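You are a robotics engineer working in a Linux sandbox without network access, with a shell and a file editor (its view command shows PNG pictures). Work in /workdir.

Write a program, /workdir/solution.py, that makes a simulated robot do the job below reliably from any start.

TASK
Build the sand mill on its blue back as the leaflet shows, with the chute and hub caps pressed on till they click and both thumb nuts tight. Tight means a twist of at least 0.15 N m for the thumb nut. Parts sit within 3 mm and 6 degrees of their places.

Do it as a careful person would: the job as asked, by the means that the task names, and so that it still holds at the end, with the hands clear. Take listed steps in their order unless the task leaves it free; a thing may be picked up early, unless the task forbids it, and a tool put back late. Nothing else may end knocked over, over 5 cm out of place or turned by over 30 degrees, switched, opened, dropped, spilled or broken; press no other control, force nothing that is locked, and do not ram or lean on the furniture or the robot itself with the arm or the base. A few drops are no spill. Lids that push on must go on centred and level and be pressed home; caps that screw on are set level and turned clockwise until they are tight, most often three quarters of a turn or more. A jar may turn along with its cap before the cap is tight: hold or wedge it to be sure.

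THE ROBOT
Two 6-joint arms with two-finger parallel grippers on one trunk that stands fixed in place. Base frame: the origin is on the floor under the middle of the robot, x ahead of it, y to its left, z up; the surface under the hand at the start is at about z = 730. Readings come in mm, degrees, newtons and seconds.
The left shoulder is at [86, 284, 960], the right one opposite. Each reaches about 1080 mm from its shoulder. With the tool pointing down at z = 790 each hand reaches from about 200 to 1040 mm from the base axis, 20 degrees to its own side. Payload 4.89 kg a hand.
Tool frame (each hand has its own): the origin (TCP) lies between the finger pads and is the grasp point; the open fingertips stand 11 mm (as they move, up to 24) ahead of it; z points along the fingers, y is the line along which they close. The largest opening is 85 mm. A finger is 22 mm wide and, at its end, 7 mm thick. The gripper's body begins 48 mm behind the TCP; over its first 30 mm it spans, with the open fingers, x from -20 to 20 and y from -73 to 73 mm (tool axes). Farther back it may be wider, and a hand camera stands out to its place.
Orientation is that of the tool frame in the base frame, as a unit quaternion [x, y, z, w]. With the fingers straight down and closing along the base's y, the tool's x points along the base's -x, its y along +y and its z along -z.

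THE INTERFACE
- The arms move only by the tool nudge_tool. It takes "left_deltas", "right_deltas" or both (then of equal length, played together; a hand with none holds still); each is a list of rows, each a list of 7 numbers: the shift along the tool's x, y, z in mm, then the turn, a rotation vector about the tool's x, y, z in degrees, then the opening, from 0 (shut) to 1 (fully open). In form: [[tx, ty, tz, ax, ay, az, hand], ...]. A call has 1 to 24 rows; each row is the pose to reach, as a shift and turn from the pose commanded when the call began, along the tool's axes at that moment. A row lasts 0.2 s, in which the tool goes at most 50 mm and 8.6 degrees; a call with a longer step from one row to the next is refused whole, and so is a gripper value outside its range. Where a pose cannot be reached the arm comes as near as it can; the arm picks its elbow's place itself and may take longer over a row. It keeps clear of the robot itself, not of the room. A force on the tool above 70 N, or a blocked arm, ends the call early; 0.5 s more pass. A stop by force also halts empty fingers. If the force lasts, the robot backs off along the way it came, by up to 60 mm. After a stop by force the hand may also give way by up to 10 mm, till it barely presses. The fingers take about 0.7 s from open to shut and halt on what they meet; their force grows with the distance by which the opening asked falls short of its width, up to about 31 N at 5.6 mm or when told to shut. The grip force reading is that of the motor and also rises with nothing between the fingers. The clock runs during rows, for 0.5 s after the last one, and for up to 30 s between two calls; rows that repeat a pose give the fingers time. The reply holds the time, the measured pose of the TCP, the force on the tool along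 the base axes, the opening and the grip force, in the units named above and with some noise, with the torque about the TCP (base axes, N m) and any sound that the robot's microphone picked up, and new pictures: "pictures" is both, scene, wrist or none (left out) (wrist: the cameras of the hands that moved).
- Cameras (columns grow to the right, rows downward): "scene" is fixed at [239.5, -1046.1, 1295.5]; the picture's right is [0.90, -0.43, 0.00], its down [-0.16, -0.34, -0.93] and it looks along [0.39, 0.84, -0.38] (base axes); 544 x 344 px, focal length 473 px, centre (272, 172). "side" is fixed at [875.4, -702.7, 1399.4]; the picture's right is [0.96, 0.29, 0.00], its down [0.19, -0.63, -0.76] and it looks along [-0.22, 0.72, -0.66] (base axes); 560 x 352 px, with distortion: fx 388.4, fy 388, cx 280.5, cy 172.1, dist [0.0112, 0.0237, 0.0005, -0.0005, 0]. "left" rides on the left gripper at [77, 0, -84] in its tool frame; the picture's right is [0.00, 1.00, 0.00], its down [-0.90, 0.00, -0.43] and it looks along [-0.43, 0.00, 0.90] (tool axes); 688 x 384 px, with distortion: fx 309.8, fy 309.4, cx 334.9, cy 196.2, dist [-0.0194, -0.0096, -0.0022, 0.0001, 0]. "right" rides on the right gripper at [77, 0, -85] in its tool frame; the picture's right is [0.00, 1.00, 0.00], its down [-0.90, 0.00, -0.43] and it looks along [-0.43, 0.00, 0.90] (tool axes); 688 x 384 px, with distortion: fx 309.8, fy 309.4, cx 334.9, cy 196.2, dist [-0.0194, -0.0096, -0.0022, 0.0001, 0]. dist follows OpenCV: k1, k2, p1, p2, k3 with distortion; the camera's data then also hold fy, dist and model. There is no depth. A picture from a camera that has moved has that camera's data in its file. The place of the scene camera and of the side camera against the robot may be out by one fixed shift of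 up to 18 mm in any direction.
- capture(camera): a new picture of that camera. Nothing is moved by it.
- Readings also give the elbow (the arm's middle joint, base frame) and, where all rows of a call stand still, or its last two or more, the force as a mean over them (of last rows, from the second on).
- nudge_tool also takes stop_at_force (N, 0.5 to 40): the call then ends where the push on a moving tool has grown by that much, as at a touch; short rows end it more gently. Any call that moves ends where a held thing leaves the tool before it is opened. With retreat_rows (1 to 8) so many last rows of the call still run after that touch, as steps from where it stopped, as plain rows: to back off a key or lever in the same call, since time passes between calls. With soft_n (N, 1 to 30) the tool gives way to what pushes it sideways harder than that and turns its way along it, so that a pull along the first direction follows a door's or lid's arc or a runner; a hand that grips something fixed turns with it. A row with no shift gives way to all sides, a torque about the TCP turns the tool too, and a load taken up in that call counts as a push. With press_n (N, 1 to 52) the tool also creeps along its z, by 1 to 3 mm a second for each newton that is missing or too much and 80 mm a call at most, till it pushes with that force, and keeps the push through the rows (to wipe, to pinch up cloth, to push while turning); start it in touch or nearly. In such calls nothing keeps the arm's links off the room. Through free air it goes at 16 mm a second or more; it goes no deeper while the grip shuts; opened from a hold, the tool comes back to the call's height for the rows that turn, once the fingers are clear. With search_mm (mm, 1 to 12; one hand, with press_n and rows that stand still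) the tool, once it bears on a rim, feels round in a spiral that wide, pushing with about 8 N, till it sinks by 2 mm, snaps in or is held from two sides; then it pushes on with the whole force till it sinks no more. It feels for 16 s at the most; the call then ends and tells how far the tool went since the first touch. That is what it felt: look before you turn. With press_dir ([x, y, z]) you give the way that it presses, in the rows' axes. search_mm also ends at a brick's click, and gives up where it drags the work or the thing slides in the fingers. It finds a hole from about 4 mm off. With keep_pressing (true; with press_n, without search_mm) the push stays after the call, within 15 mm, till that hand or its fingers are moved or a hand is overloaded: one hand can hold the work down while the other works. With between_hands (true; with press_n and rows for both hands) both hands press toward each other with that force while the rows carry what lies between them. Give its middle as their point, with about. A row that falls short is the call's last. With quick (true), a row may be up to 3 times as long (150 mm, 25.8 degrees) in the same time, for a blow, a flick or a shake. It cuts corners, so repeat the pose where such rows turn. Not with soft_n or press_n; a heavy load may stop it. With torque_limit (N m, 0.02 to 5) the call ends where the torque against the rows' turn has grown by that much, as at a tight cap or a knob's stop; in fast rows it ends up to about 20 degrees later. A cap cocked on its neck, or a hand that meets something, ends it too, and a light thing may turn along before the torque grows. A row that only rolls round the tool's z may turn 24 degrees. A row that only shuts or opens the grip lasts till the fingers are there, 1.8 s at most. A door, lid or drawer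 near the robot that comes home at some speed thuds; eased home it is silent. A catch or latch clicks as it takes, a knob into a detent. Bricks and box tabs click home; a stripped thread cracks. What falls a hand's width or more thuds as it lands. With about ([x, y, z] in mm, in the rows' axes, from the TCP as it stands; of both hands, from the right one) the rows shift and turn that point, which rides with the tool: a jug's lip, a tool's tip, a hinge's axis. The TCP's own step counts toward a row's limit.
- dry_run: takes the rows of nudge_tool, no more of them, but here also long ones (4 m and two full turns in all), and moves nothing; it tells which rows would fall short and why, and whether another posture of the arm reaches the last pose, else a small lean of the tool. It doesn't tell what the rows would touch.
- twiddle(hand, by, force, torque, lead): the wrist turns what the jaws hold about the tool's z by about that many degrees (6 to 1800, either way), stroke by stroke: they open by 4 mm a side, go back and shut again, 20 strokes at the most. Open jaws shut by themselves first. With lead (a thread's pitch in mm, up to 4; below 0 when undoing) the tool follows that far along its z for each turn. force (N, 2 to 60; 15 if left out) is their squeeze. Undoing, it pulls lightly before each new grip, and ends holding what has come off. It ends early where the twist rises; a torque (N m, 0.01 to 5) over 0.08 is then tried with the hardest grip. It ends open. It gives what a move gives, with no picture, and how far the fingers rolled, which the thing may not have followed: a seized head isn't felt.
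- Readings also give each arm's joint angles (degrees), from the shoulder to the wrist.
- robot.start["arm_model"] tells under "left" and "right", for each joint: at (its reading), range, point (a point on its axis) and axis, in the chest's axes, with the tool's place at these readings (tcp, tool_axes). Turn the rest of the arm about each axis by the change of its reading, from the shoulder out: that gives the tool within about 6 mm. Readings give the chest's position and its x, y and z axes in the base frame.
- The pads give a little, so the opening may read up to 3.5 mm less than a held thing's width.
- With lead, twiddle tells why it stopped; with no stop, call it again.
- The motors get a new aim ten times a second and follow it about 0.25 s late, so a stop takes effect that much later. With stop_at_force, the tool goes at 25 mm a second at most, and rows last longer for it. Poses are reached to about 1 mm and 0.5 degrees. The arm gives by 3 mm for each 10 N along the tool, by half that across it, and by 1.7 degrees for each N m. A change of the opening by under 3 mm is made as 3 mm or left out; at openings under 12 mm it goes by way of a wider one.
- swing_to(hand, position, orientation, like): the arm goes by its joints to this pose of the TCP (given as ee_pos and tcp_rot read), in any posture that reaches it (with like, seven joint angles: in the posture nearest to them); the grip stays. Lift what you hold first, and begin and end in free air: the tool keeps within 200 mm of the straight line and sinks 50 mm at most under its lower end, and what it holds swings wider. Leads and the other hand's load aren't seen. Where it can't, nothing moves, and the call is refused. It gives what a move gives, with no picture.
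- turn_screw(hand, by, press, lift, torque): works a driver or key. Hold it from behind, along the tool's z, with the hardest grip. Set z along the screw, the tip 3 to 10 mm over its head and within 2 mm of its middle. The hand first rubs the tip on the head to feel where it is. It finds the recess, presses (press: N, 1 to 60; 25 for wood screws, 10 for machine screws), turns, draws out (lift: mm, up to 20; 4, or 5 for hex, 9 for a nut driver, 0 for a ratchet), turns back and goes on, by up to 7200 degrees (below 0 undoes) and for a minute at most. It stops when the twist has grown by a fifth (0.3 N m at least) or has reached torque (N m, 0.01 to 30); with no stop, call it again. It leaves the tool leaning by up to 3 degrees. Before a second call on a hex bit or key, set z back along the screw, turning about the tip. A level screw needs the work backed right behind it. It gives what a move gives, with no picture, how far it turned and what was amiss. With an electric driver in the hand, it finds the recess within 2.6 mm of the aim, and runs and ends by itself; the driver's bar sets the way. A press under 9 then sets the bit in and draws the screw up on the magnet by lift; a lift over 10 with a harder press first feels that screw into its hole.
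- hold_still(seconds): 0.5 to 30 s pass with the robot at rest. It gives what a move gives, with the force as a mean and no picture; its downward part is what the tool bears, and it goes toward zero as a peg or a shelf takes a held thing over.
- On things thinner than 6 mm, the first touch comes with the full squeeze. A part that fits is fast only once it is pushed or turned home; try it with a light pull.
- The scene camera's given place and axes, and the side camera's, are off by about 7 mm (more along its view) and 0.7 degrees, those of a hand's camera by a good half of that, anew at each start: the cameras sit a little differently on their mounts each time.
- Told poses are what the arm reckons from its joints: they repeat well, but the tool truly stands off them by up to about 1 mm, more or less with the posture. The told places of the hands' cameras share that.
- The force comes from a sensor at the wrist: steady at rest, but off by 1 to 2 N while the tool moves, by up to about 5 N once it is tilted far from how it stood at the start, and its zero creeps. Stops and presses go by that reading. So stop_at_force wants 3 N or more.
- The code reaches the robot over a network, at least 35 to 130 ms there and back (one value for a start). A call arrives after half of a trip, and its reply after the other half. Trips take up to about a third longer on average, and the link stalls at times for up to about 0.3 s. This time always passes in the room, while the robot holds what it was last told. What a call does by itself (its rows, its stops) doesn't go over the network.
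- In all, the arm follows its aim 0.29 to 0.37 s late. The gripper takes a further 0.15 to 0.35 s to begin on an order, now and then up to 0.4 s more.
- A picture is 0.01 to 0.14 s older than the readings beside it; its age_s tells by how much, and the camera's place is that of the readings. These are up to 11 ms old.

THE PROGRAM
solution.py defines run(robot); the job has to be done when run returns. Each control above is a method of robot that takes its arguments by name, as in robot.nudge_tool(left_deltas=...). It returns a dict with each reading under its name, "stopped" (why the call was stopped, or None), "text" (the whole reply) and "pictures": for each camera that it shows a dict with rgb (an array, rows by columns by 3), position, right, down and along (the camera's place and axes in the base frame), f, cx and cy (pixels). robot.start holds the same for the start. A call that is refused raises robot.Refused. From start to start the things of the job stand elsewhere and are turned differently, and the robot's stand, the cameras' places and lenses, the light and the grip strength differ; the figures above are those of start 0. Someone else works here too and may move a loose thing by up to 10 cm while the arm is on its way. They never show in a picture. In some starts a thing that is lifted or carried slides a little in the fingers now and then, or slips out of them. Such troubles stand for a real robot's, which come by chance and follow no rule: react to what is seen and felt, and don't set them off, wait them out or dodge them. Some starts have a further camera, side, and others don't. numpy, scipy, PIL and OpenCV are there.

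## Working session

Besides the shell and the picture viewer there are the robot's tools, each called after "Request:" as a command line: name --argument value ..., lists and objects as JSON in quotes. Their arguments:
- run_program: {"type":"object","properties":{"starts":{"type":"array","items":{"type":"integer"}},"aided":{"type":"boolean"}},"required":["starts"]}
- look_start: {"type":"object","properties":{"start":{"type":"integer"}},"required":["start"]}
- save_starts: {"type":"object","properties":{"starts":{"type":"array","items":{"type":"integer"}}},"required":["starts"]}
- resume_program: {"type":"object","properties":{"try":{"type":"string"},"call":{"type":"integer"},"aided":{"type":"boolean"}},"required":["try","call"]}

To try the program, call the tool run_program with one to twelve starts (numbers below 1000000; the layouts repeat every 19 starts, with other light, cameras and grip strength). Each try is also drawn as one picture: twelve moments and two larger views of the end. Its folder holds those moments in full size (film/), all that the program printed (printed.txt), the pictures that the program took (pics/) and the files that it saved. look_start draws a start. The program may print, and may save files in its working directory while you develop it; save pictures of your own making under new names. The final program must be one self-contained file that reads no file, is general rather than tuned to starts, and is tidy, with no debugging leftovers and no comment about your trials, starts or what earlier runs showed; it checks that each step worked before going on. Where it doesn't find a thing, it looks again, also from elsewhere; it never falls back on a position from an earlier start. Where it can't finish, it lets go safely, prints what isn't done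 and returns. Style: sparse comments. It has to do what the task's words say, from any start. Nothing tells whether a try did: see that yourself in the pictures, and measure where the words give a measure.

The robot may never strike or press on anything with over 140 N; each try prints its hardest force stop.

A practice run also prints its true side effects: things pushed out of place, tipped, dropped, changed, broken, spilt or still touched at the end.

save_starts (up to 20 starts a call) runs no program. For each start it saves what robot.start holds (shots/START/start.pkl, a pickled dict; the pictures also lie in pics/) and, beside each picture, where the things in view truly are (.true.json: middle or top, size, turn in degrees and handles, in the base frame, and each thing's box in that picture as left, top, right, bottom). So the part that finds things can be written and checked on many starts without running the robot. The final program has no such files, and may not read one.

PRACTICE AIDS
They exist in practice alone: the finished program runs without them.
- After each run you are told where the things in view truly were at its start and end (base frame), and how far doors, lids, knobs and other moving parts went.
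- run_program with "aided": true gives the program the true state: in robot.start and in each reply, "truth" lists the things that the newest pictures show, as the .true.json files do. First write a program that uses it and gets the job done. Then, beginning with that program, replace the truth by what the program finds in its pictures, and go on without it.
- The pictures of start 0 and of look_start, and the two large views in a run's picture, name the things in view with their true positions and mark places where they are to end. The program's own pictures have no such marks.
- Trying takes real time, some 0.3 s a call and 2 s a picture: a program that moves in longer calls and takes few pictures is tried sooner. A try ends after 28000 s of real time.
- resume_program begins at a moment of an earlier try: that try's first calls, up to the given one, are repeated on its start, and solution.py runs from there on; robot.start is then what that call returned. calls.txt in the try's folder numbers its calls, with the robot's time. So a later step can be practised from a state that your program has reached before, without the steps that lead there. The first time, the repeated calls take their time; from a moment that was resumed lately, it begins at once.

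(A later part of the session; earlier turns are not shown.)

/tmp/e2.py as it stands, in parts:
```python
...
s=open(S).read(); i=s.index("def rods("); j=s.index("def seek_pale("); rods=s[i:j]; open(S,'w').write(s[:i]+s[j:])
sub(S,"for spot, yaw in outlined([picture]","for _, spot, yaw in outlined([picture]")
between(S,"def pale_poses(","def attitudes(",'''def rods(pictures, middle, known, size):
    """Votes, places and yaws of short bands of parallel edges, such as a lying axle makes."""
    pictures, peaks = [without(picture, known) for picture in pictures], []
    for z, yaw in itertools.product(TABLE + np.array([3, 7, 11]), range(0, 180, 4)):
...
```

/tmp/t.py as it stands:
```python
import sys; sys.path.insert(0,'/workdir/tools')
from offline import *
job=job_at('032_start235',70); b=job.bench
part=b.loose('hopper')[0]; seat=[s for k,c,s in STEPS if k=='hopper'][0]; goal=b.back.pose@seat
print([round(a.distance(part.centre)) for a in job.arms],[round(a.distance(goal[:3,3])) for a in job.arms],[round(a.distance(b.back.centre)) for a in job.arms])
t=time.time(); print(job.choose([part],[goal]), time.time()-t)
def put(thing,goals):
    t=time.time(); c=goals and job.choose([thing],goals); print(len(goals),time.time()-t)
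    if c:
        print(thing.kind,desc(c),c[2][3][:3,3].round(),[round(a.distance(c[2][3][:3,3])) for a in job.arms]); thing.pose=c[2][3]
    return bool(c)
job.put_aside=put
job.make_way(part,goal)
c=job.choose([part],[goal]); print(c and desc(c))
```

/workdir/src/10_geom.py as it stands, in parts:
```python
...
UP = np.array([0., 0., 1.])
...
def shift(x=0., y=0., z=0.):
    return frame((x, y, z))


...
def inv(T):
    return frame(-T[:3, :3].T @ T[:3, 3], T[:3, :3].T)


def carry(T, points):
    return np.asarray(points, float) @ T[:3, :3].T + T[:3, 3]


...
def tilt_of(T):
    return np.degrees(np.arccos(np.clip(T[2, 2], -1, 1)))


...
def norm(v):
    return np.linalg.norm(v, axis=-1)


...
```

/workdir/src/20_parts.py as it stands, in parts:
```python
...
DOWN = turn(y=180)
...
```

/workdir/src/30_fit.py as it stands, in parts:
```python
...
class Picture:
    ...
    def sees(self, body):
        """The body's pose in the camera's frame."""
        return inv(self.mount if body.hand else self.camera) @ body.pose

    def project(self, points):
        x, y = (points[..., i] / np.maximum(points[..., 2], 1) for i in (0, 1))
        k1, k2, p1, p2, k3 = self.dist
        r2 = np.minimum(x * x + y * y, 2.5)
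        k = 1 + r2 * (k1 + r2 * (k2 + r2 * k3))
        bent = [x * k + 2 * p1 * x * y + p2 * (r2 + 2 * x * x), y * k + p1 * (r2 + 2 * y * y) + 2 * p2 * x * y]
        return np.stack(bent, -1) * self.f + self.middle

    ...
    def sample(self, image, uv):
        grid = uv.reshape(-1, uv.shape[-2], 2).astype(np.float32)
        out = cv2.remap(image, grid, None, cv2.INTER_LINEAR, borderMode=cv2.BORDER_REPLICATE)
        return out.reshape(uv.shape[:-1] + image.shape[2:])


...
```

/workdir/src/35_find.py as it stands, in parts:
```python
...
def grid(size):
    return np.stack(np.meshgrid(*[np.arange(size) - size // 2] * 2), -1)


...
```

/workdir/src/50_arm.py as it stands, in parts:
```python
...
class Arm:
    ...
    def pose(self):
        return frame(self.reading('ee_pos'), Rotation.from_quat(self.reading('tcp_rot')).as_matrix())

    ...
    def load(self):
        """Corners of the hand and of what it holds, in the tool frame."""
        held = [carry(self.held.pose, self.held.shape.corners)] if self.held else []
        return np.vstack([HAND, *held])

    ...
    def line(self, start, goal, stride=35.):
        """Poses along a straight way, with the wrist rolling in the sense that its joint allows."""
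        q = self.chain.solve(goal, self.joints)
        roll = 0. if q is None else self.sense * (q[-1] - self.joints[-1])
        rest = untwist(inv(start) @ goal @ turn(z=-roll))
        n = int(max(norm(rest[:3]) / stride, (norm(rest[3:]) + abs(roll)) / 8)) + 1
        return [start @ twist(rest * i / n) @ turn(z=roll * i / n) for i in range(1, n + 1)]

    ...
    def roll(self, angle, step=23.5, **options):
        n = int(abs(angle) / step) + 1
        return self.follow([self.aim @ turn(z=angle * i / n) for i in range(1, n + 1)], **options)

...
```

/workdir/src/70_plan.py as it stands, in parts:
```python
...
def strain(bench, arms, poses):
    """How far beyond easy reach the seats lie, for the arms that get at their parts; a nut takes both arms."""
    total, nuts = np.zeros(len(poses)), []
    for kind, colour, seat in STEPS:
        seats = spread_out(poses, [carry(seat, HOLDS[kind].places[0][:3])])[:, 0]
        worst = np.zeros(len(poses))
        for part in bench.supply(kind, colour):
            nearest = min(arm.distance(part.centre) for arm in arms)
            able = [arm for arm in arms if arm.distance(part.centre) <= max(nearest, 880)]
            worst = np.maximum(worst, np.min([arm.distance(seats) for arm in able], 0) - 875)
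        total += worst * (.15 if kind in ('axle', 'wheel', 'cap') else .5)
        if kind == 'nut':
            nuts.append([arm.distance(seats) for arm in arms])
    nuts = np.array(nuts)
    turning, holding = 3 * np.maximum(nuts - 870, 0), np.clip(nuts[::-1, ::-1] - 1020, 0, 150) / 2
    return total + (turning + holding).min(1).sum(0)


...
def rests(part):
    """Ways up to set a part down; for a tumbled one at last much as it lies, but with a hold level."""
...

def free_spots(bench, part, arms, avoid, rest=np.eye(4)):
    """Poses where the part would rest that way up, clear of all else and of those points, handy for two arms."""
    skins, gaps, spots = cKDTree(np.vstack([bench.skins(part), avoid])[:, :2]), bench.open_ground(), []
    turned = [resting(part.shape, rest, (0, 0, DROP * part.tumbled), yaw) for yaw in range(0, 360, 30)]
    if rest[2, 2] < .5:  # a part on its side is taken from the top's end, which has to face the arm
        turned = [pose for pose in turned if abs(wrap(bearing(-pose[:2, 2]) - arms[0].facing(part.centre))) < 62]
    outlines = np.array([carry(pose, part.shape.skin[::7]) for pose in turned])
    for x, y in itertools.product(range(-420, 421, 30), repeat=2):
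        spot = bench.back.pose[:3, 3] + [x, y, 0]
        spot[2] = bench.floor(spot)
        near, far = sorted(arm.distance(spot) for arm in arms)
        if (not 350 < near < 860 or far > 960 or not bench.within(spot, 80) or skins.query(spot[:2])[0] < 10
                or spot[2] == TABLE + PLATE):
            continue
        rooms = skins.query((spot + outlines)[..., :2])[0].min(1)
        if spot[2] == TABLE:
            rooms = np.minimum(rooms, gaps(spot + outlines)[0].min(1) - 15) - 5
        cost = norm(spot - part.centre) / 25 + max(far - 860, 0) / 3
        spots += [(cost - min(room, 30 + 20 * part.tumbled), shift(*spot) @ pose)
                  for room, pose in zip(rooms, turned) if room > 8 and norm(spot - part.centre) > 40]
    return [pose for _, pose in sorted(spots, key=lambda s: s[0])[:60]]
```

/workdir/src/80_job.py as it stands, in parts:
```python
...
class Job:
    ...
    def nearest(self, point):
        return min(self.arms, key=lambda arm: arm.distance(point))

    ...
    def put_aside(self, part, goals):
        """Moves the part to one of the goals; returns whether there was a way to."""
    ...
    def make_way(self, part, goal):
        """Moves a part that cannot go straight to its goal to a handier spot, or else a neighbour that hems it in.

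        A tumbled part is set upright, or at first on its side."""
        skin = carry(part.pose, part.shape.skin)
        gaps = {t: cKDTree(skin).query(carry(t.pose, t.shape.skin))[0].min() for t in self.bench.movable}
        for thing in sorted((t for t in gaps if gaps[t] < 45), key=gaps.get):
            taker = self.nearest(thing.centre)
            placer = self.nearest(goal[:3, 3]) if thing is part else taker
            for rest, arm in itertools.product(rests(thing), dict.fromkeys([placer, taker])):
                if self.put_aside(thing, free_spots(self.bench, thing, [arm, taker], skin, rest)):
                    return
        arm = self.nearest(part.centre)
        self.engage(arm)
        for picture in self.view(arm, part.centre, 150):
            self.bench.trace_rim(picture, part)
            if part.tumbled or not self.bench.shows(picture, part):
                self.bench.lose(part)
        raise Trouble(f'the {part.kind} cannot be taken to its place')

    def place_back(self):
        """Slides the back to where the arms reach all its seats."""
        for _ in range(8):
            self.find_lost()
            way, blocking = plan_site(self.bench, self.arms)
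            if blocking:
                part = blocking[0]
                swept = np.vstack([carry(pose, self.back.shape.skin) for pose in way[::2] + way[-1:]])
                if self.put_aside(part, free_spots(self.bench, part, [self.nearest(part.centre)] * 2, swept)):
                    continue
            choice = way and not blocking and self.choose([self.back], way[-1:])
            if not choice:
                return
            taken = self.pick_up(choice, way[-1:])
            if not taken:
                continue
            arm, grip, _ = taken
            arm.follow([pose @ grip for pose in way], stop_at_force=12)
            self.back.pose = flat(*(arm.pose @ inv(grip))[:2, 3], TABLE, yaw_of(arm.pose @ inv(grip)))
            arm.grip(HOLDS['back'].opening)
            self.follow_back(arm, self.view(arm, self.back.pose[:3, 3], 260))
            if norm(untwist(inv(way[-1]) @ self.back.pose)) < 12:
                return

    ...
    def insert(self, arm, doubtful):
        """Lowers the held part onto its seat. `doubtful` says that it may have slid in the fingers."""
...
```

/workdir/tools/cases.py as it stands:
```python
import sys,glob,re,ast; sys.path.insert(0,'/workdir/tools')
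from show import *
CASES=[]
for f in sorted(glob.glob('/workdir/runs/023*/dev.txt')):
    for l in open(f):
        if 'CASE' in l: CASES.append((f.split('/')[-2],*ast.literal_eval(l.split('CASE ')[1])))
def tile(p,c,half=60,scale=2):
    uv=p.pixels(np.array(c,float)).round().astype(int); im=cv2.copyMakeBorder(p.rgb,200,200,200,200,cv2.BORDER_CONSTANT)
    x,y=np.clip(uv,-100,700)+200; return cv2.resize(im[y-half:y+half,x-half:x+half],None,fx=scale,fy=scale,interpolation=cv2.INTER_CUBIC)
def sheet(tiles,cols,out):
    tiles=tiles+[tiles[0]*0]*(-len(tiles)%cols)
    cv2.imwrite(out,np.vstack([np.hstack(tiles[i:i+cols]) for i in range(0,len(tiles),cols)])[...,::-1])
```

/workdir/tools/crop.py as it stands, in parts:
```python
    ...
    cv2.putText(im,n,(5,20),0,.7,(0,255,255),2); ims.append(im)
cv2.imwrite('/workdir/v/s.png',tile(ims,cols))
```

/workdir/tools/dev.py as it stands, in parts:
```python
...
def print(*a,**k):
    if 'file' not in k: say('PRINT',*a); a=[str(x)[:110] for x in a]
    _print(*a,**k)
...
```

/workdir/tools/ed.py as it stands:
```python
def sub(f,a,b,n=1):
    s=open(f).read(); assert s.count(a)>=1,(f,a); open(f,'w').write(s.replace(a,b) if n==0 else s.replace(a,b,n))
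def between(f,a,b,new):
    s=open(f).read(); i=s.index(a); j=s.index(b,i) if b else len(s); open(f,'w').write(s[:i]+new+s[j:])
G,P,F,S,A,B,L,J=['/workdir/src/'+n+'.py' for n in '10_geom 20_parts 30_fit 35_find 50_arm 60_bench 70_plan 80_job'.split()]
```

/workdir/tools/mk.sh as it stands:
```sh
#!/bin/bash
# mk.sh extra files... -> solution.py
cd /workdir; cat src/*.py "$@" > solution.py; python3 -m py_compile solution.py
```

```bash
cd /workdir; cat > /tmp/e.py <<'EOF'
exec(open('/workdir/tools/ed.py').read())
between(L,'def free_spots','    skins, gaps, spots','''def free_spots(bench, part, giver, taker, avoid, rest=np.eye(4)):
    """Poses, that way up, in which one arm may leave the part for an arm to take; clear of all else and of `avoid`."""
''')
sub(L,'arms[0].facing','taker.facing')
sub(L,'for arm in arms)\n        if (not 350 < near','for arm in (giver, taker))\n        if (not 350 < near')
sub(J,'''            taker = self.nearest(thing.centre)
            placer = self.nearest(goal[:3, 3]) if thing is part else taker
            for rest, arm in itertools.product(rests(thing), dict.fromkeys([placer, taker])):
                if self.put_aside(thing, free_spots(self.bench, thing, [arm, taker], skin, rest)):
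''','''            giver = self.nearest(thing.centre)
            takers = dict.fromkeys([self.nearest(goal[:3, 3]) if thing is part else giver, giver])
            for rest, taker in itertools.product(rests(thing), takers):
                if self.put_aside(thing, free_spots(self.bench, thing, giver, taker, skin, rest)):
''')
sub(J,'''                part = blocking[0]
''','''                part, arm = blocking[0], self.nearest(blocking[0].centre)
''')
sub(J,'[self.nearest(part.centre)] * 2, swept)','arm, arm, swept)')
EOF
python3 /tmp/e.py; tools/mk.sh tools/dev.py; python3 /tmp/t.py | tail -2; cat tools/dev.py | head -120; ls runs | tail -30
```

```text
hopper r w76 lean 10>10 to tilt 0 [ 789. -166.  734.] [935, 772]
r w76 lean 10>10 to tilt 0


# ---- dev hooks
import time,traceback,pickle,os,functools as _ft
np.set_printoptions(suppress=True,linewidth=220,precision=2)
T0=time.time(); DEV={'n':0,'depth':0}
class Logged:
    def __init__(s,r):
        s._r=r; s.start=r.start; s.Refused=r.Refused; s.n=0; s.t=0; s.f=open('calls_dev.txt','w'); s.truth=[]
    def __getattr__(s,n):
        f=getattr(s._r,n)
        def g(*a,**k):
            o=f(*a,**k); s.n+=1; s.t=o.get('time',s.t)
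            if n=='nudge_tool':
                h='left' if 'left_deltas' in k else 'right'; rows=k[h+'_deltas']
                opt={a:b for a,b in k.items() if 'deltas' not in a and a!='press_dir'}
                base=('time','left_','right_','chest','left j','right j','stops so')
                extra=' | '.join(l[:170] for l in o['text'].split('\n') if not l.startswith(base))
                line=f"{s.n} t{s.t} {h[0]} {len(rows)}r {np.round(rows[-1],1)} {opt or ''} -> {o[h+'_ee_pos']} F{o[h+'_contact_force']} T{o[h+'_torque']} w{o[h+'_gripper_width']} j6 {o[h+'_joint angles'][-1]} {extra}"
                s.f.write(line+'\n'); s.f.flush()
                if o.get('heard') or 'reach' in extra or 'left the tool' in extra or 'blocked' in extra: say('!',extra)
            return o
        return g
LOG=open('dev.txt','w')
def say(*a):
    r=DEV.get('robot'); print(f"[{r.n if r else 0} t{r.t if r else 0:.0f} r{time.time()-T0:.0f}]"+' '*DEV['depth'],*a,flush=True,file=LOG)
_print=print
def print(*a,**k):
    if 'file' not in k: say('PRINT',*a); a=[str(x)[:110] for x in a]
    _print(*a,**k)
def xyz(T): return np.r_[T[:3,3],yaw_of(T)].round(1)
def brief(x):
    if isinstance(x,Arm): return x.hand[0]
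    if isinstance(x,Thing): return f"{x.kind}{xyz(x.pose)}"
    if isinstance(x,np.ndarray): return str(xyz(x)) if x.shape==(4,4) else str(x.round(1)) if x.size<8 else ''
    if isinstance(x,(tuple,list)): return '('+' '.join(brief(y) for y in x[:4])+')'
    if isinstance(x,float): return f'{x:.2f}'
    if callable(x) or isinstance(x,(Picture,Bench)): return ''
    return str(x)
def traced(cls,*names):
    for name in names:
        def wrap_(f,name=name):
            def g(self,*a,**k):
                say(name,*[brief(x) for x in a]); DEV['depth']+=1
                try: o=f(self,*a,**k)
                finally: DEV['depth']-=1
                if o is not None: say(' =',brief(o))
                return o
            return g
        setattr(cls,name,wrap_(getattr(cls,name)))
_look=Arm.look
def look(self):
    p=_look(self); DEV['n']+=1; p.n=DEV['n']
    pickle.dump(dict(tool=p.tool,mount=p.mount,opening=p.opening,hand=p.hand,shot={k:v for k,v in self.link.reply['pictures'][self.hand].items() if k!='rgb'},
        things=[(t.kind,t.colour,t.pose,t.hand,t.seat) for t in (DEV['job'].bench.things if DEV['job'].bench else [])]),open(f'p{p.n:03d}.pkl','wb'))
    cv2.imwrite(f'p{p.n:03d}.png',p.rgb[...,::-1]); watch(self.link.reply.get('truth') or [],p.n,self); return p
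KNOWN=[]
def watch(truth,n,arm):
    open('truth.txt','a').write(f'p{n} '+' '.join(f"{t['name'].replace(' ','_')}{t['centre']}y{t.get('yaw',0):.0f}t{t.get('tilt')}".replace(', ',',') for t in truth)+'\n')
    for t in truth:
        if 'centre' not in t: continue
        t.setdefault('tilt',0); t.setdefault('yaw',0)
        if arm.held and arm.held.kind in t['name']+(' wheel' if 'paddle' in t['name'] else '') and norm(t['centre']-arm.pose[:3,3])<45 and t.get('foot_top_z',[0])[0]>733:
            say('  ~inhand',f'p{n}',t['name'],carry(inv(arm.pose),t['centre']).round(1),'tilt',t['tilt'],'believed',arm.held.centre.round(1),f'{tilt_of(arm.pose@arm.held.pose):.0f}'); continue
        same=[k for k in KNOWN if k['name']==t['name']]
        if not any(norm(np.subtract(k['centre'],t['centre']))<2.1 and abs(k['tilt']-t['tilt'])<3 for k in same):
            if len(same)>={'hub cap':3,'steel axle':3,'thumb nut':2}.get(t['name'],1): say('  ~true',f'p{n}',t['name'],t['centre'],'yaw',t['yaw'],'tilt',t['tilt'],t.get('foot_top_z'))
            KNOWN.append(t)
Arm.look=look
Body.kind,Body.colour='rim',None
_refine=refine
def refine(pictures,free,*a,**k):
    old={b:b.pose for b in free}; tr=_refine(pictures,free,*a,**k)
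    import sys; who=sys._getframe(1).f_code.co_name
    if who=='fit_mill': who=sys._getframe(2).f_code.co_name
    if who not in("best_pose","best_fit","locate"):
        say(' fit',who,'p%s'%getattr(pictures[-1],'n',''),*[(f"{b.kind} {untwist(inv(old[b])@b.pose).round(1)}" if not b.base else b.kind)+f" s{support(tr[b]):.2f}/{sum(len(t.uv) for t in tr[b])}" for b in free])
    return tr
_bf=best_fit
def best_fit(pictures,thing,*a):
    import sys; who=sys._getframe(1).f_code.co_name; old=thing.pose; e=_bf(pictures,thing,*a)
    if who!='fit': say(' fit',who,f'p{pictures[-1].n}',thing.kind,untwist(inv(old)@thing.pose).round(1),f's{e:.2f}',f'l{likeness(pictures,thing):.2f}' if thing.colour else '',f'seat error {untwist(inv(thing.seat)@thing.local).round(1)}' if thing.base else '')
    return e
_fh=Job.fit_held
def fit_held(self,arm,picture):
    p=arm.held; old=p.pose; e=_fh(self,arm,picture); D=p.pose@inv(old); t=Trace(picture,p,picture.own,2)
    say(' held',f'p{picture.n}',np.r_[p.centre-carry(old,p.shape.centre),untwist(D)[3:]].round(1),f's{support([t]):.2f}/{len(t.uv)}',f'l{likeness([picture],p):.2f}' if p.colour else '',f'w{arm.opening}')
Job.fit_held=fit_held
_ts=Bench.take_stock
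def take_stock(self,pictures):
    old={t:t.pose for t in self.things}; _ts(self,pictures)
    for t in old:
        if t not in self.things: say(' gone',brief(t))
        elif norm(t.pose[:3,3]-old[t][:3,3])>2: say(' moved',brief(t),(t.pose[:3,3]-old[t][:3,3]).round(1))
    new=[brief(t) for t in self.things if t not in old]
    if new: say(' new',*new)
    if self.missing(): say(' missing',self.missing())
Bench.take_stock=take_stock
_pg=plan_grip
def plan_grip(bench,arm,part,goals,*a):
    t=time.time(); c,p=_pg(bench,arm,part,goals,*a)
    if p or time.time()-t>3: say(' plan',arm.hand[0],part.kind,f'{c:.1f}',p and f"lean {tilt_of(p[0]@DOWN):.0f} head {wrap(yaw_of(p[0]@inv(DOWN))-arm.facing(p[0][:3,3])):.0f}/{wrap(yaw_of(p[3]@p[1]@inv(DOWN))-arm.facing(p[3][:3,3])):.0f} goal lean {tilt_of(p[3]@p[1]@DOWN):.0f} w{p[2].width}",f'{time.time()-t:.1f}s')
    return c,p
Job.plain={}
_lg=Job.let_go
def let_go(self,arm):
    say(' let_go at',untwist(inv(self.back.pose)@arm.pose@arm.held.pose).round(1)); _lg(self,arm)
Job.let_go=let_go
_press=Arm.press
def press(self,force,angle=0.,*a,**k):
    o=_press(self,force,angle,*a,**k); say(f' press {force} {angle:.0f} -> z{self.pose[2,3]:.1f} j6 {self.joints[-1]} F{self.force.round(1)} Tz {self.twist} w{self.opening}',(o or '')[:50]); return o
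Arm.press=press
_bi=Job.build_in
def build_in(self,kind,colour,seat):
    n=len(STEPS)-len(self.todo); say('STEP',n,kind,colour)
    pickle.dump(dict(call=DEV['robot'].n,things=[(t.kind,t.colour,t.pose,t.hand,t.seat) for t in self.bench.things],origin=self.bench.origin,todo=len(self.todo),
        arms=[{k:getattr(a,k) for k in('mount','order','aim','calibrated','station')} for a in self.arms],busy=self.arms.index(self.busy or self.arms[0]),start={k:v for k,v in DEV['first'].items()}if n==0 else None),open(f'ck{DEV["robot"].n}.pkl','wb'))
    if n>=DEV.get('until',99): raise KeyboardInterrupt
    return _bi(self,kind,colour,seat)
Job.build_in=build_in
025_start78
025_start89
026_start209
026_start210
026_start215
026_start216
027_start211
027_start212
027_start215
027_start218
028_start215
028_start218
028_start89
028_start90
029_start228
029_start229
029_start234
029_start237
030_start228
030_start229
030_start234
030_start237
031_start238
031_start239
031_start240
031_start245
032_start231
032_start233
032_start235
032_start246
```

```bash
cd /workdir; grep -h "~inhand.*axle" runs/*/dev.txt | wc -l; grep "~inhand.*axle" runs/*/dev.txt | python3 -c "
import sys,re,numpy as np
rows=[]
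for l in sys.stdin:
    m=re.match(r'runs/(\S+)/dev.txt.*~inhand p(\d+) steel axle \[(.*?)\] tilt (\S+) believed \[(.*?)\] (\S+)',l)
    t=np.array(m[3].split(),float); b=np.array(m[5].split(),float)
    rows.append((m[1],int(m[2]),t,float(m[4]),b,float(m[6])))
import pickle; pickle.dump(rows,open('/tmp/axles.pkl','wb'))
from collections import defaultdict
D=defaultdict(list)
for r in rows:
    if np.linalg.norm(r[2]-r[4])>2: D[r[0]].append(r)
for k,v in D.items():
    print(k,len(v),[(r[1],list((r[2]-r[4]).round(1)),r[3]) for r in v[:1]+v[-1:]])
" | sed 's/np.float64//g'
```

```text
547
016_start59 34 [(28, [(-2.6), (0.0), (3.4)], 10.0), (74, [(1.6), (-0.4), (-2.9)], 25.0)]
019_start70 2 [(33, [(5.0), (-0.4), (-4.1)], 2.0), (34, [(4.5), (-1.2), (-4.1)], 1.0)]
019_start76 2 [(31, [(1.3), (0.6), (-4.3)], 9.0), (32, [(1.1), (0.3), (-4.2)], 8.0)]
019_start83 4 [(28, [(0.6), (0.2), (3.2)], 8.0), (38, [(-17.4), (4.0), (5.2)], 33.0)]
020_start76 17 [(28, [(0.3), (0.3), (7.7)], 1.0), (44, [(-0.3), (0.3), (7.5)], 0.0)]
024_start89 19 [(24, [(-0.3), (0.4), (9.6)], 1.0), (42, [(-0.5), (0.0), (9.7)], 1.0)]
026_start216 1 [(37, [(1.3), (1.6), (0.2)], 0.0), (37, [(1.3), (1.6), (0.2)], 0.0)]
027_start215 4 [(69, [(-0.4), (-1.2), (-2.1)], 2.0), (73, [(-0.4), (-0.9), (-2.1)], 1.0)]
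027_start218 1 [(28, [(-1.8), (-0.3), (-1.1)], 91.0), (28, [(-1.8), (-0.3), (-1.1)], 91.0)]
031_start238 2 [(82, [(-0.6), (-0.8), (15.0)], 1.0), (83, [(0.4), (-0.6), (15.0)], 1.0)]
032_start231 25 [(30, [(0.5), (-0.4), (14.0)], 1.0), (57, [(4.1), (-0.4), (-0.9)], 12.0)]
```

```bash
cd /workdir; cat > /tmp/a2.py <<'EOF'
import sys; sys.path.insert(0,'/workdir/tools')
from offline import *
from data import tile as grid
rows=pickle.load(open('/tmp/axles.pkl','rb')); ims=[]
want=[(a.split(':')[0],int(a.split(':')[1])) for a in sys.argv[1:]]
for run,n in want:
    r=[r for r in rows if r[0].endswith(run) and r[1]==n][0]
    p,T=load(r[0],n); S=4; im=cv2.resize(p.rgb[...,::-1],None,fx=S,fy=S,interpolation=cv2.INTER_CUBIC); a=[t for t in T if t.hand][0]
    for d,c in ((np.zeros(3),(0,255,255)),(r[2]-r[4],(0,255,0))):
      for z in (0,51.5):
        u=(p.project(carry(inv(p.mount)@shift(*d)@a.pose,[[0,0,z]]))[0]+.5)*S; cv2.line(im,(int(u[0])-60,int(u[1])),(int(u[0])-40,int(u[1])),c,1)
    u=p.project(carry(p.sees(a),[[0,0,25]]))[0]*S; u0=int(u[0]); im=im[150*S:300*S,u0-80:u0+80].copy(); cv2.putText(im,f'{run[-3:]} {n}',(5,20),0,.6,(0,255,255),2); ims.append(im)
cv2.imwrite('/workdir/v/s.png',grid(ims,10))
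EOF
python3 -c "
import pickle
rows=pickle.load(open('/tmp/axles.pkl','rb'))
from collections import defaultdict
D=defaultdict(list)
for r in rows: D[r[0]].append(r[1])
print({k:v[:3] for k,v in D.items()})"
python3 /tmp/a2.py 020_start76:28 020_start76:29 024_start89:24 024_start89:25 238:82 238:83 231:30 231:31 231:32 231:57
```

```text
{'016_start57': [22, 23, 24], '016_start59': [19, 20, 21], '016_start61': [25, 26, 27], '016_start64': [36, 37, 38], '019_start60': [19, 20, 21], '019_start70': [24, 25, 26], '019_start76': [22, 23, 24], '019_start83': [25, 26, 27], '020_start76': [22, 23, 24], '020_start77': [24, 25, 26], '020_start78': [33, 34, 35], '020_start79': [21, 22, 23], '020_start81': [23, 24, 25], '020_start82': [27, 28, 29], '020_start83': [25, 26, 27], '020_start84': [22, 23, 24], '024_start78': [19, 20, 21], '024_start89': [24, 25, 26], '024_start90': [22, 23, 24], '024_start98': [19, 20, 21], '025_start205': [24, 25, 26], '025_start206': [27, 28, 29], '025_start78': [19, 20, 21], '025_start89': [24, 25, 26], '026_start209': [22, 23, 24], '026_start210': [38, 39, 40], '026_start215': [35, 36, 37], '026_start216': [25, 26, 27], '027_start211': [23, 24, 25], '027_start212': [26, 27, 28], '027_start215': [27, 28, 29], '027_start218': [28, 34, 35], '030_start228': [22, 23, 24], '030_start229': [23, 24, 25], '030_start234': [23, 24, 25], '030_start237': [23, 24, 25], '031_start238': [67, 68, 69], '031_start239': [21, 22, 23], '031_start240': [25, 26, 27], '031_start245': [22, 23, 24], '032_start231': [17, 18, 19], '032_start233': [22, 23, 24], '032_start235': [29, 30, 31], '032_start246': [22, 23, 24]}
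```

View /workdir/v/s.png

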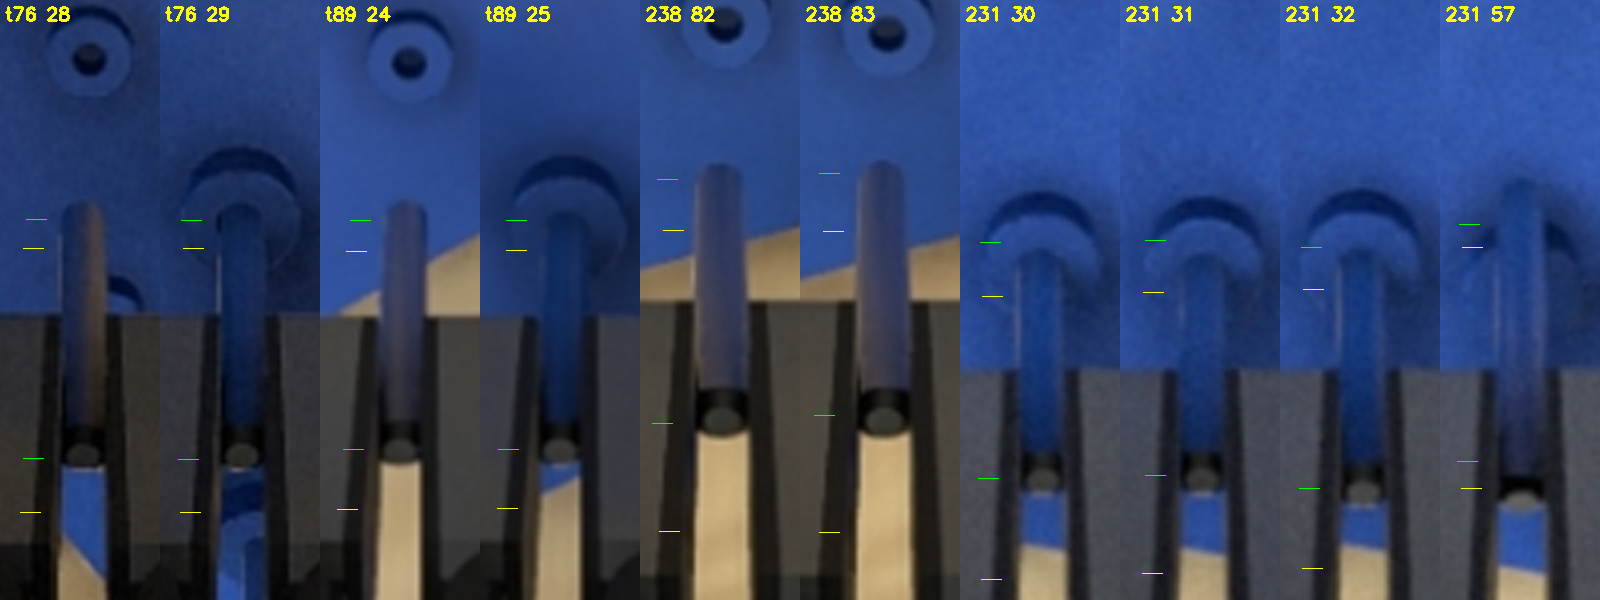

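```bash
cd /workdir; sed -i 's/im\[150\*S:300\*S/im[175*S:325*S/' /tmp/a2.py; python3 /tmp/a2.py 228:22 228:24 229:24 234:24 237:24 239:22 240:26 245:23 233:23 246:23 235:30 211:24 212:27 209:23 210:39 216:26 205:25 206:28 024_start90:23 024_start98:20; python3 -c "
import cv2; im=cv2.imread('/workdir/v/s.png'); cv2.imwrite('/workdir/v/s.png',cv2.resize(im,None,fx=.8,fy=.8,interpolation=cv2.INTER_AREA))"
```

```text
(no output)
```

View /workdir/v/s.png

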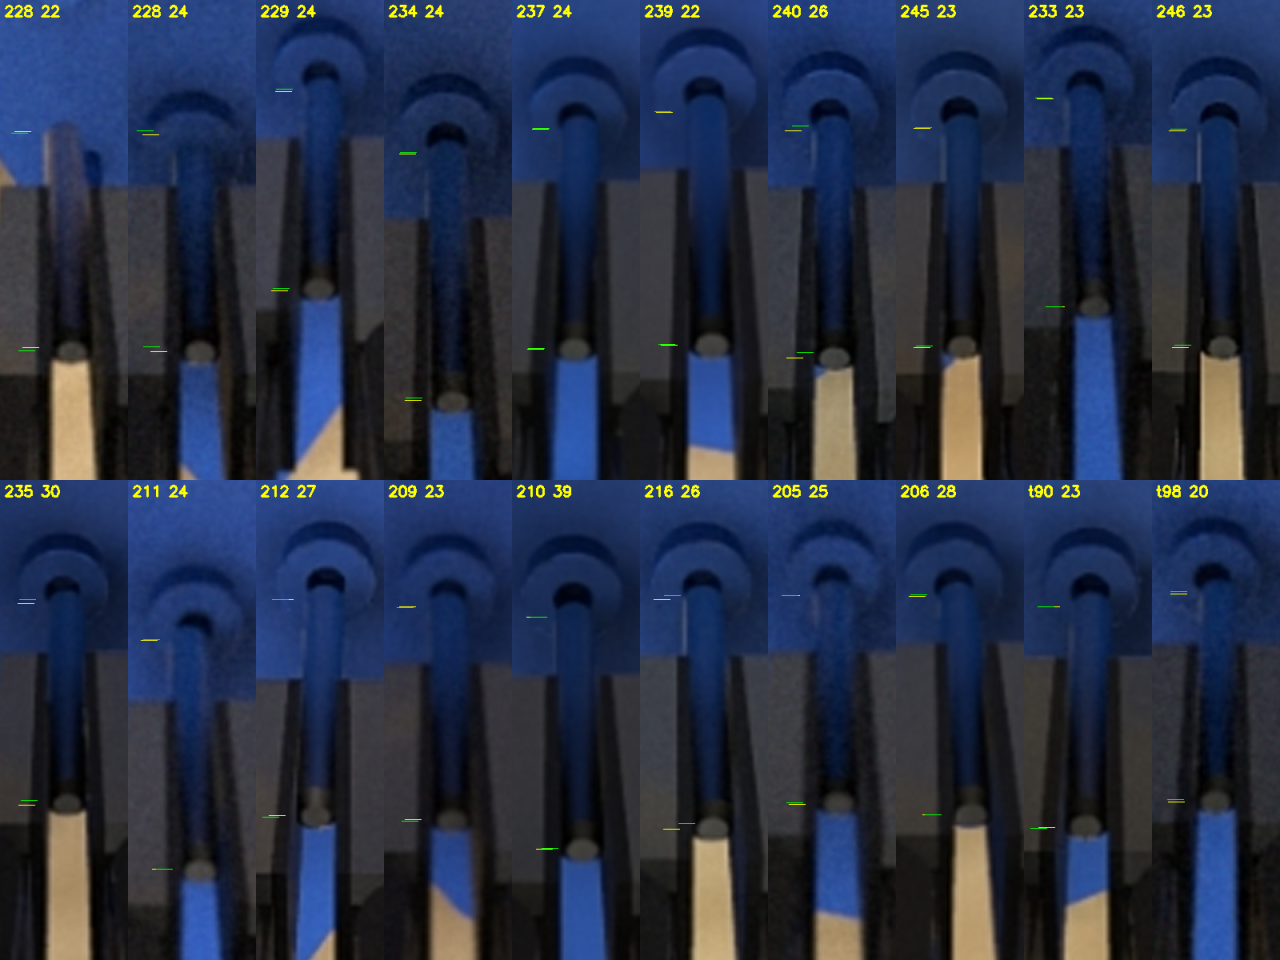

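```bash
cd /workdir; sed -n '/^def best_fit/,/^def /p' src/35_find.py; cat > /tmp/s.py <<'EOF'
import sys; sys.path.insert(0,'/workdir/tools')
from offline import *
rows=pickle.load(open('/tmp/axles.pkl','rb')); out=[]
def top_end(picture, axle):
    heights=np.arange(20,72,.25)
    uv=picture.project(carry(picture.sees(axle),heights[:,None]*UP))
    light=picture.sample(picture.rgb.astype(np.float32),uv[None])[0].max(1)
    light=np.log(light+20)
    kernel=np.r_[np.full(8,1/8),np.full(20,-1/20)]
    step=np.convolve(light,kernel,'valid'); i=step.argmax()
    rest=step[abs(np.arange(len(step))-i)>20].max()
    return heights[i+20],step[i],rest
for r in rows:
    try: p,T=load(r[0],r[1])
    except Exception as e: continue
    a=[t for t in T if t.hand and t.kind=='axle']
    if not a: continue
    a=a[0]; h,s,rest=top_end(p,a)
    d=a.pose[:3,:3].T@(r[2]-a.centre)
    out.append((r[0],r[1],h,s,rest,*d,r[3],r[5]))
pickle.dump(out,open('/tmp/tops.pkl','wb'))
A=np.array([o[2:] for o in out]); ok=(A[:,6]<3)&(A[:,7]<3)
e=A[:,0]-A[:,5]; m=np.median(e[ok]); print(len(A),ok.sum(),'offset',m,np.percentile(e[ok]-m,[0,1,5,25,75,95,99,100]).round(1)); print('step',np.percentile(A[ok,1],[0,1,5,50]).round(2),'margin',np.percentile(A[ok,1]-A[ok,2],[0,1,5,50]).round(2))
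for o,k,x in zip(out,ok,e-m):
    if k and abs(x)>1.5: print(o[0],o[1],np.round(o[2:],1),round(x,1))
EOF
python3 /tmp/s.py
```

```text
def best_fit(pictures, thing, poses, free, scenery, steps=NEAR):
    """Fits the thing's edges, setting out from each of the poses; keeps the best fit and returns its support."""
    results = []
    for thing.pose in poses:
        results.append((support(refine(pictures, {thing: free}, scenery, steps)[thing]), thing.pose))
    edges, thing.pose = max(results, key=lambda r: r[0])
    return edges


# Finding a part that has fallen, and may lie any way up.

def strays(picture, kind, colour, known):
547 469 offset 53.42548461768412 [-9.2 -8.8 -6.1 -0.5  0.5  1.4  7.3 13.9]
step [0.42 0.44 0.53 0.76] margin [0.   0.03 0.1  0.65]
016_start57 24 [51.8  0.5  0.2 -0.1  0.   0.5  2.   0. ] -2.2
016_start57 29 [51.2  0.5  0.1  1.3  0.5  1.1  1.   0. ] -3.3
016_start57 30 [51.5  0.6  0.4  0.6 -0.2  1.   2.   0. ] -2.9
016_start59 57 [52.2  0.4  0.4  0.   0.7  1.9  2.   0. ] -3.0
016_start61 32 [57.2  0.5  0.5  0.2 -0.6  0.6  2.   0. ] 3.2
016_start61 33 [65.5  0.6  0.6  0.3 -0.3  0.3  2.   0. ] 11.8
016_start61 39 [51.5  0.6  0.3  0.2 -0.3  0.6  2.   0. ] -2.6
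016_start64 43 [51.8  1.3  0.  -0.2  0.8 -0.1  0.   0. ] -1.6
019_start60 27 [60.   0.6  0.5 -0.1  0.1  0.7  0.   0. ] 5.8
019_start60 33 [50.   0.5  0.2 -0.5  0.9 -0.1  0.   0. ] -3.4
019_start70 33 [53.   0.9  0.2  0.9  4.8  4.2  2.   0. ] -4.7
019_start70 34 [53.   0.8  0.1  0.   4.6  4.2  1.   0. ] -4.7
019_start76 43 [61.   0.7  0.5  0.1 -0.4  0.7  1.   0. ] 6.8
020_start76 34 [56.   0.6  0.5  0.   0.5 -7.6  0.   0. ] 10.2
020_start76 43 [52.5  0.5  0.5 -0.3  0.3 -8.5  0.   0. ] 7.6
020_start76 46 [55.8  0.6  0.2  0.6  0.2  0.3  0.   0. ] 2.0
020_start79 29 [61.8  0.5  0.4 -0.4  0.3  0.3  0.   0. ] 8.0
020_start81 24 [55.5  0.6  0.5 -0.4  0.   0.2  0.   0. ] 1.9
020_start81 25 [57.5  0.6  0.5  0.7  0.1  0.5  0.   0. ] 3.6
020_start82 35 [50.   0.6  0.4 -0.4 -0.3  0.2  0.   0. ] -3.6
020_start82 37 [50.   0.6  0.6 -0.8 -0.6 -0.2  0.   0. ] -3.3
020_start82 43 [50.   0.6  0.2 -0.5 -0.2 -0.2  0.   0. ] -3.2
024_start89 49 [54.8  1.   0.   0.5 -0.4 -0.4  0.   0. ] 1.7
026_start209 30 [60.2  0.5  0.3 -0.2  0.2  0.3  0.   0. ] 6.5
026_start215 43 [58.2  0.6  0.4  1.  -0.7  0.5  0.   0. ] 4.3
027_start212 33 [58.   0.7  0.4 -0.7  0.4  0.3  0.   0. ] 4.3
027_start212 34 [59.   0.6  0.6 -0.7  0.7  0.2  0.   0. ] 5.4
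027_start212 39 [59.5  0.7  0.3 -0.8 -0.8 -0.5  0.   0. ] 6.6
027_start212 40 [67.5  0.8  0.3 -0.4 -0.8  0.1  0.   0. ] 13.9
027_start215 27 [45.2  0.6  0.1 -0.3  0.2  0.1  1.   0. ] -8.3
027_start215 28 [44.8  0.7  0.2 -0.3  0.1  0.3  1.   0. ] -8.9
027_start215 29 [45.   0.6  0.2 -0.1  0.2  0.3  1.   0. ] -8.8
027_start215 30 [44.5  0.6  0.2 -0.4  0.4 -0.1  1.   0. ] -8.8
027_start215 31 [45.   0.6  0.2  0.6 -0.   0.3  1.   0. ] -8.8
027_start215 32 [45.   0.6  0.2  0.7 -0.4  0.8  1.   0. ] -9.2
027_start215 33 [45.   0.6  0.2 -0.3 -0.   0.2  1.   0. ] -8.6
027_start215 34 [44.8  0.6  0.3 -0.4  0.3 -0.1  1.   0. ] -8.6
027_start215 35 [45.   0.6  0.2 -0.2 -0.3  0.2  1.   0. ] -8.7
027_start215 36 [45.   0.6  0.3  0.1  0.2  0.5  1.   0. ] -8.9
027_start215 37 [44.8  0.7  0.2  0.6  0.1 -0.   1.   0. ] -8.6
027_start215 38 [45.   0.7  0.2  0.4  0.4  0.3  1.   0. ] -8.8
027_start215 39 [45.5  0.6  0.2  0.2  0.4  0.2  1.   0. ] -8.1
027_start215 40 [44.8  0.6  0.3  0.4 -0.1  0.1  1.   0. ] -8.8
027_start215 41 [45.2  0.6  0.2  0.7 -0.4  0.4  1.   0. ] -8.6
027_start215 42 [45.5  0.6  0.3  0.4  0.3 -0.   1.   0. ] -7.9
027_start215 43 [45.5  0.6  0.2  0.5 -0.3  0.4  1.   0. ] -8.3
027_start215 49 [57.8  0.6  0.4  1.4  0.4  0.5  0.   0. ] 3.8
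027_start215 69 [47.5  0.7  0.5 -2.1  1.2  0.4  2.   0. ] -6.3
027_start215 70 [47.   0.7  0.1 -2.1  0.8 -0.4  1.   0. ] -6.1
027_start215 71 [47.2  0.7  0.1 -1.7  0.7  0.1  1.   0. ] -6.3
027_start215 72 [47.2  0.7  0.1 -2.2  0.8  0.3  1.   0. ] -6.5
027_start215 73 [47.5  0.7  0.1 -2.1  0.9  0.3  1.   0. ] -6.2
027_start215 74 [47.2  0.6  0.1 -1.4  0.6  0.6  0.   0. ] -6.7
027_start215 75 [47.2  0.7  0.1 -1.8  0.3  0.   1.   0. ] -6.2
027_start215 76 [47.2  0.6  0.1 -1.6 -0.  -0.2  0.   0. ] -6.0
027_start215 77 [47.   0.7  0.1 -1.7  0.2  0.1  1.   0. ] -6.5
027_start218 34 [47.5  0.4  0.4 -0.8  0.5 -1.3  0.   0. ] -4.7
027_start218 35 [48.8  0.5  0.1 -1.   0.2  0.1  0.   0. ] -4.8
027_start218 36 [49.   0.6  0.1  0.  -0.3  0.4  1.   0. ] -4.8
030_start228 30 [60.2  0.5  0.4 -0.3  0.3 -0.3  0.   0. ] 7.1
031_start238 67 [54.8  1.   0.  -0.5 -0.8 -0.3  0.   0. ] 1.6
031_start238 85 [55.2  0.4  0.2 -0.3  0.7  0.2  1.   0. ] 1.6
```

```bash
cd /workdir; python3 /tmp/a2.py 016_start61:33 019_start60:27 020_start76:34 020_start79:29 020_start82:35 209:30 027_start212:33 027_start212:40 027_start215:27 027_start215:70; python3 -c "
import cv2; im=cv2.imread('/workdir/v/s.png'); cv2.imwrite('/workdir/v/s.png',cv2.resize(im,None,fx=.8,fy=.8,interpolation=cv2.INTER_AREA))"
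```

```text
(no output)
```

View /workdir/v/s.png

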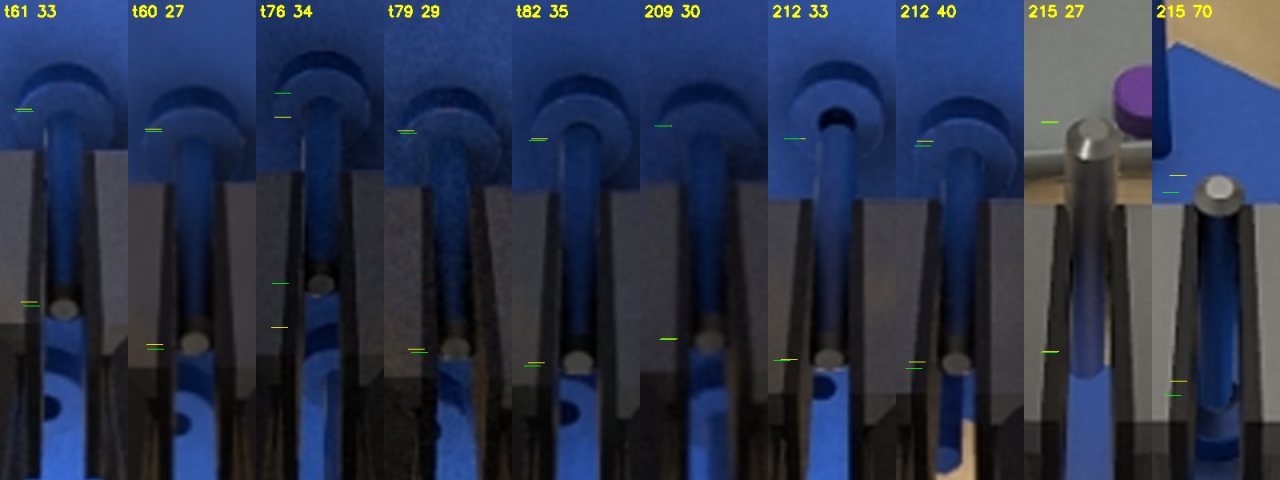

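```bash
cd /workdir; cat > /tmp/s.py <<'EOF'
import sys; sys.path.insert(0,'/workdir/tools')
from offline import *
import os
if not os.path.exists('/tmp/axp.pkl'):
    rows=pickle.load(open('/tmp/axles.pkl','rb')); out=[]
    for r in rows:
        try: p,T=load(r[0],r[1])
        except Exception as e: continue
        a=[t for t in T if t.hand and t.kind=='axle']
        if not a: continue
        a=a[0]; heights=np.arange(10,80,.25)
        uv=p.project(carry(p.sees(a),heights[:,None]*UP))
        rgb=p.sample(cv2.GaussianBlur(p.rgb.astype(np.float32),(0,0),1),uv[None])[0]
        d=a.pose[:3,:3].T@(r[2]-a.centre)
        out.append((r[0],r[1],rgb,d,r[3],r[5],tilt_of(p.tool@DOWN),(p.sees(a))[:3,2]))
    pickle.dump(out,open('/tmp/axp.pkl','wb'))
out=pickle.load(open('/tmp/axp.pkl','rb')); heights=np.arange(10,80,.25)
ok=np.array([o[4]<3 and o[5]<3 and o[6]<35 and np.hypot(*o[3][:2])<2 for o in out]); print(ok.sum())
def run(name,f,show=False):
    R=[]
    for o in out:
        s=f(o[2]); s[(heights<28)|(heights>60)]=-9; i=s.argmax(); R.append((heights[i]-o[3][2],s[i],s[abs(heights-heights[i])>4].max()))
    R=np.array(R); m=np.median(R[ok,0]); e=R[:,0]-m
    print(name,m.round(1),np.percentile(e[ok],[0,1,5,25,75,95,99,100]).round(1),'peak',np.percentile(R[ok,1],[0,1,5,50]).round(2),'2nd',np.percentile(R[ok,2],[50,95,99,100]).round(2))
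    if show:
        for o,k,x,r in zip(out,ok,e,R):
            if abs(x)>2.5 and r[1]>show: print(o[0],o[1],k,o[3].round(1),o[4],round(o[6]),round(x,1),r[1:].round(2))
def mean(v,a,b): return np.mean([np.roll(v,-k) for k in range(int(a*4),int(b*4)+1)],0)
sat=lambda c,k=15:(c.max(1)-c.min(1))/(c.max(1)+k)
run('step',lambda c:mean(sat(c),2.5,4)-mean(sat(c),-1.5,1))
run('step30',lambda c:mean(sat(c,30),2.5,4)-mean(sat(c,30),-3,1))
run('chroma',lambda c:mean(np.log(np.ptp(c,axis=1)+10),2.5,4)-mean(np.log(np.ptp(c,axis=1)+10),-3,1),.8)
run('grey',lambda c:mean(np.log(c.min(1)+10),-.75,.75)-mean(np.log(c.min(1)+10),-4,-2.5)+2*(mean(sat(c),2.5,4)-mean(sat(c),-1.5,1)))
EOF
python3 /tmp/s.py
```

```text
437
step 51.7 [-3.7 -1.5 -1.1 -0.5  0.4  1.2  2.7  7.1] peak [0.01 0.17 0.21 0.51] 2nd [0.03 0.12 0.16 0.19]
step30 51.8 [-3.9 -1.6 -1.2 -0.4  0.4  1.3  2.9  6.9] peak [0.01 0.18 0.21 0.47] 2nd [0.06 0.09 0.11 0.16]
chroma 51.6 [-3.2 -1.4 -1.  -0.4  0.4  1.2  2.5  6.9] peak [0.4  1.12 1.32 1.68] 2nd [0.3  0.47 0.66 0.88]
016_start59 28 False [-0.5 -1.9 -3.8] 10.0 10 10.4 [ 1.46 -0.04]
016_start59 29 False [-0.4 -2.3 -3.6] 10.0 10 10.2 [ 1.42 -0.05]
016_start59 30 False [-1.2 -3.5 -3.2] 7.0 9 9.4 [ 1.48 -0.03]
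016_start59 31 False [-1.3 -2.7 -3.4] 7.0 10 10.0 [ 1.47 -0.03]
016_start59 32 False [-0.9 -3.  -3.3] 7.0 10 10.7 [ 1.41 -0.04]
016_start59 33 False [-1.2 -4.4 -3.9] 6.0 9 12.3 [ 1.5  -0.04]
016_start59 34 False [-1.3 -5.4 -3.7] 5.0 8 12.0 [ 1.43 -0.05]
016_start59 35 False [-1.7 -6.4 -3.4] 5.0 7 11.7 [ 1.12 -0.05]
016_start59 55 True [-0.1  0.2  1.4] 2.0 2 4.0 [ 2.06 -0.07]
016_start59 56 False [ 0.3 -0.   1. ] 3.0 2 7.3 [1.9  0.01]
016_start59 57 True [0.  0.7 1.9] 2.0 1 2.8 [1.42 0.67]
016_start59 59 False [-0.1  0.7  2.1] 16.0 1 5.6 [1.86 0.13]
016_start59 60 False [-0.4  0.4  2.7] 14.0 1 4.4 [2.2  0.15]
016_start59 61 False [0.4 1.  2.2] 14.0 1 4.4 [2.13 0.11]
016_start59 62 False [-0.1  1.1  2.5] 14.0 1 3.6 [2.26 0.07]
016_start59 63 False [-0.6  0.5  1.8] 14.0 2 4.5 [2.25 0.07]
016_start59 64 False [-0.7  1.1  2.3] 14.0 2 4.0 [1.98 0.02]
016_start59 65 False [-0.3  0.9  2.4] 14.0 2 3.7 [2.17 0.07]
016_start59 66 False [-0.5  1.3  2.7] 14.0 2 3.4 [2.1 0.1]
016_start59 67 False [-0.4  1.8  2.8] 14.0 2 3.5 [2.08 0.08]
016_start59 68 False [-0.6  1.   2.1] 14.0 2 4.2 [2.14 0.08]
016_start59 69 False [-0.9  1.   3. ] 14.0 2 3.4 [2.05 0.04]
016_start59 70 False [-0.6  2.4  3.2] 26.0 2 5.2 [1.88 0.15]
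016_start59 71 False [0.1 1.4 3. ] 26.0 2 5.4 [1.57 0.13]
016_start59 72 False [-0.3  1.8  2.9] 26.0 0 5.4 [2.13 0.1 ]
016_start59 73 False [-0.3  1.7  2.8] 26.0 2 5.5 [1.89 0.06]
019_start70 33 False [0.9 4.8 4.2] 2.0 2 -4.6 [1.91 0.28]
019_start70 34 False [0.  4.6 4.2] 1.0 1 -4.6 [1.81 0.31]
019_start76 31 False [0.8 0.4 4.5] 9.0 9 3.9 [ 1.4  -0.08]
019_start76 32 False [0.5 0.4 4.3] 8.0 9 4.0 [ 1.34 -0.07]
019_start76 43 True [ 0.1 -0.4  0.7] 1.0 0 2.6 [1.09 0.77]
019_start83 28 False [ 0.2  1.1 -3.1] 8.0 8 2.7 [1.67 0.4 ]
019_start83 29 False [0.2 2.6 5.5] 3.0 3 -6.1 [1.53 0.31]
019_start83 30 False [-0.2  2.9  5.1] 3.0 3 -5.4 [1.48 0.27]
019_start83 38 False [  3.9 -17.4  -5.1] 33.0 1 5.7 [1.48 0.26]
027_start212 39 True [-0.8 -0.8 -0.5] 0.0 0 6.9 [1.23 0.5 ]
027_start215 35 False [-0.2 -0.3  0.2] 1.0 70 -2.6 [1.  0.9]
030_start229 36 True [ 0.2  0.6 -0.5] 0.0 0 2.9 [1.25 0.28]
032_start231 45 False [-0.   2.3  0.7] 7.0 0 2.9 [1.17 0.22]
032_start231 55 False [-0.   3.7  0.6] 12.0 0 3.0 [1.19 0.28]
grey 51.6 [-1.6 -1.3 -0.9 -0.4  0.4  1.2  3.8  7.9] peak [0.73 0.83 0.92 1.58] 2nd [0.45 1.03 1.16 1.49]
```

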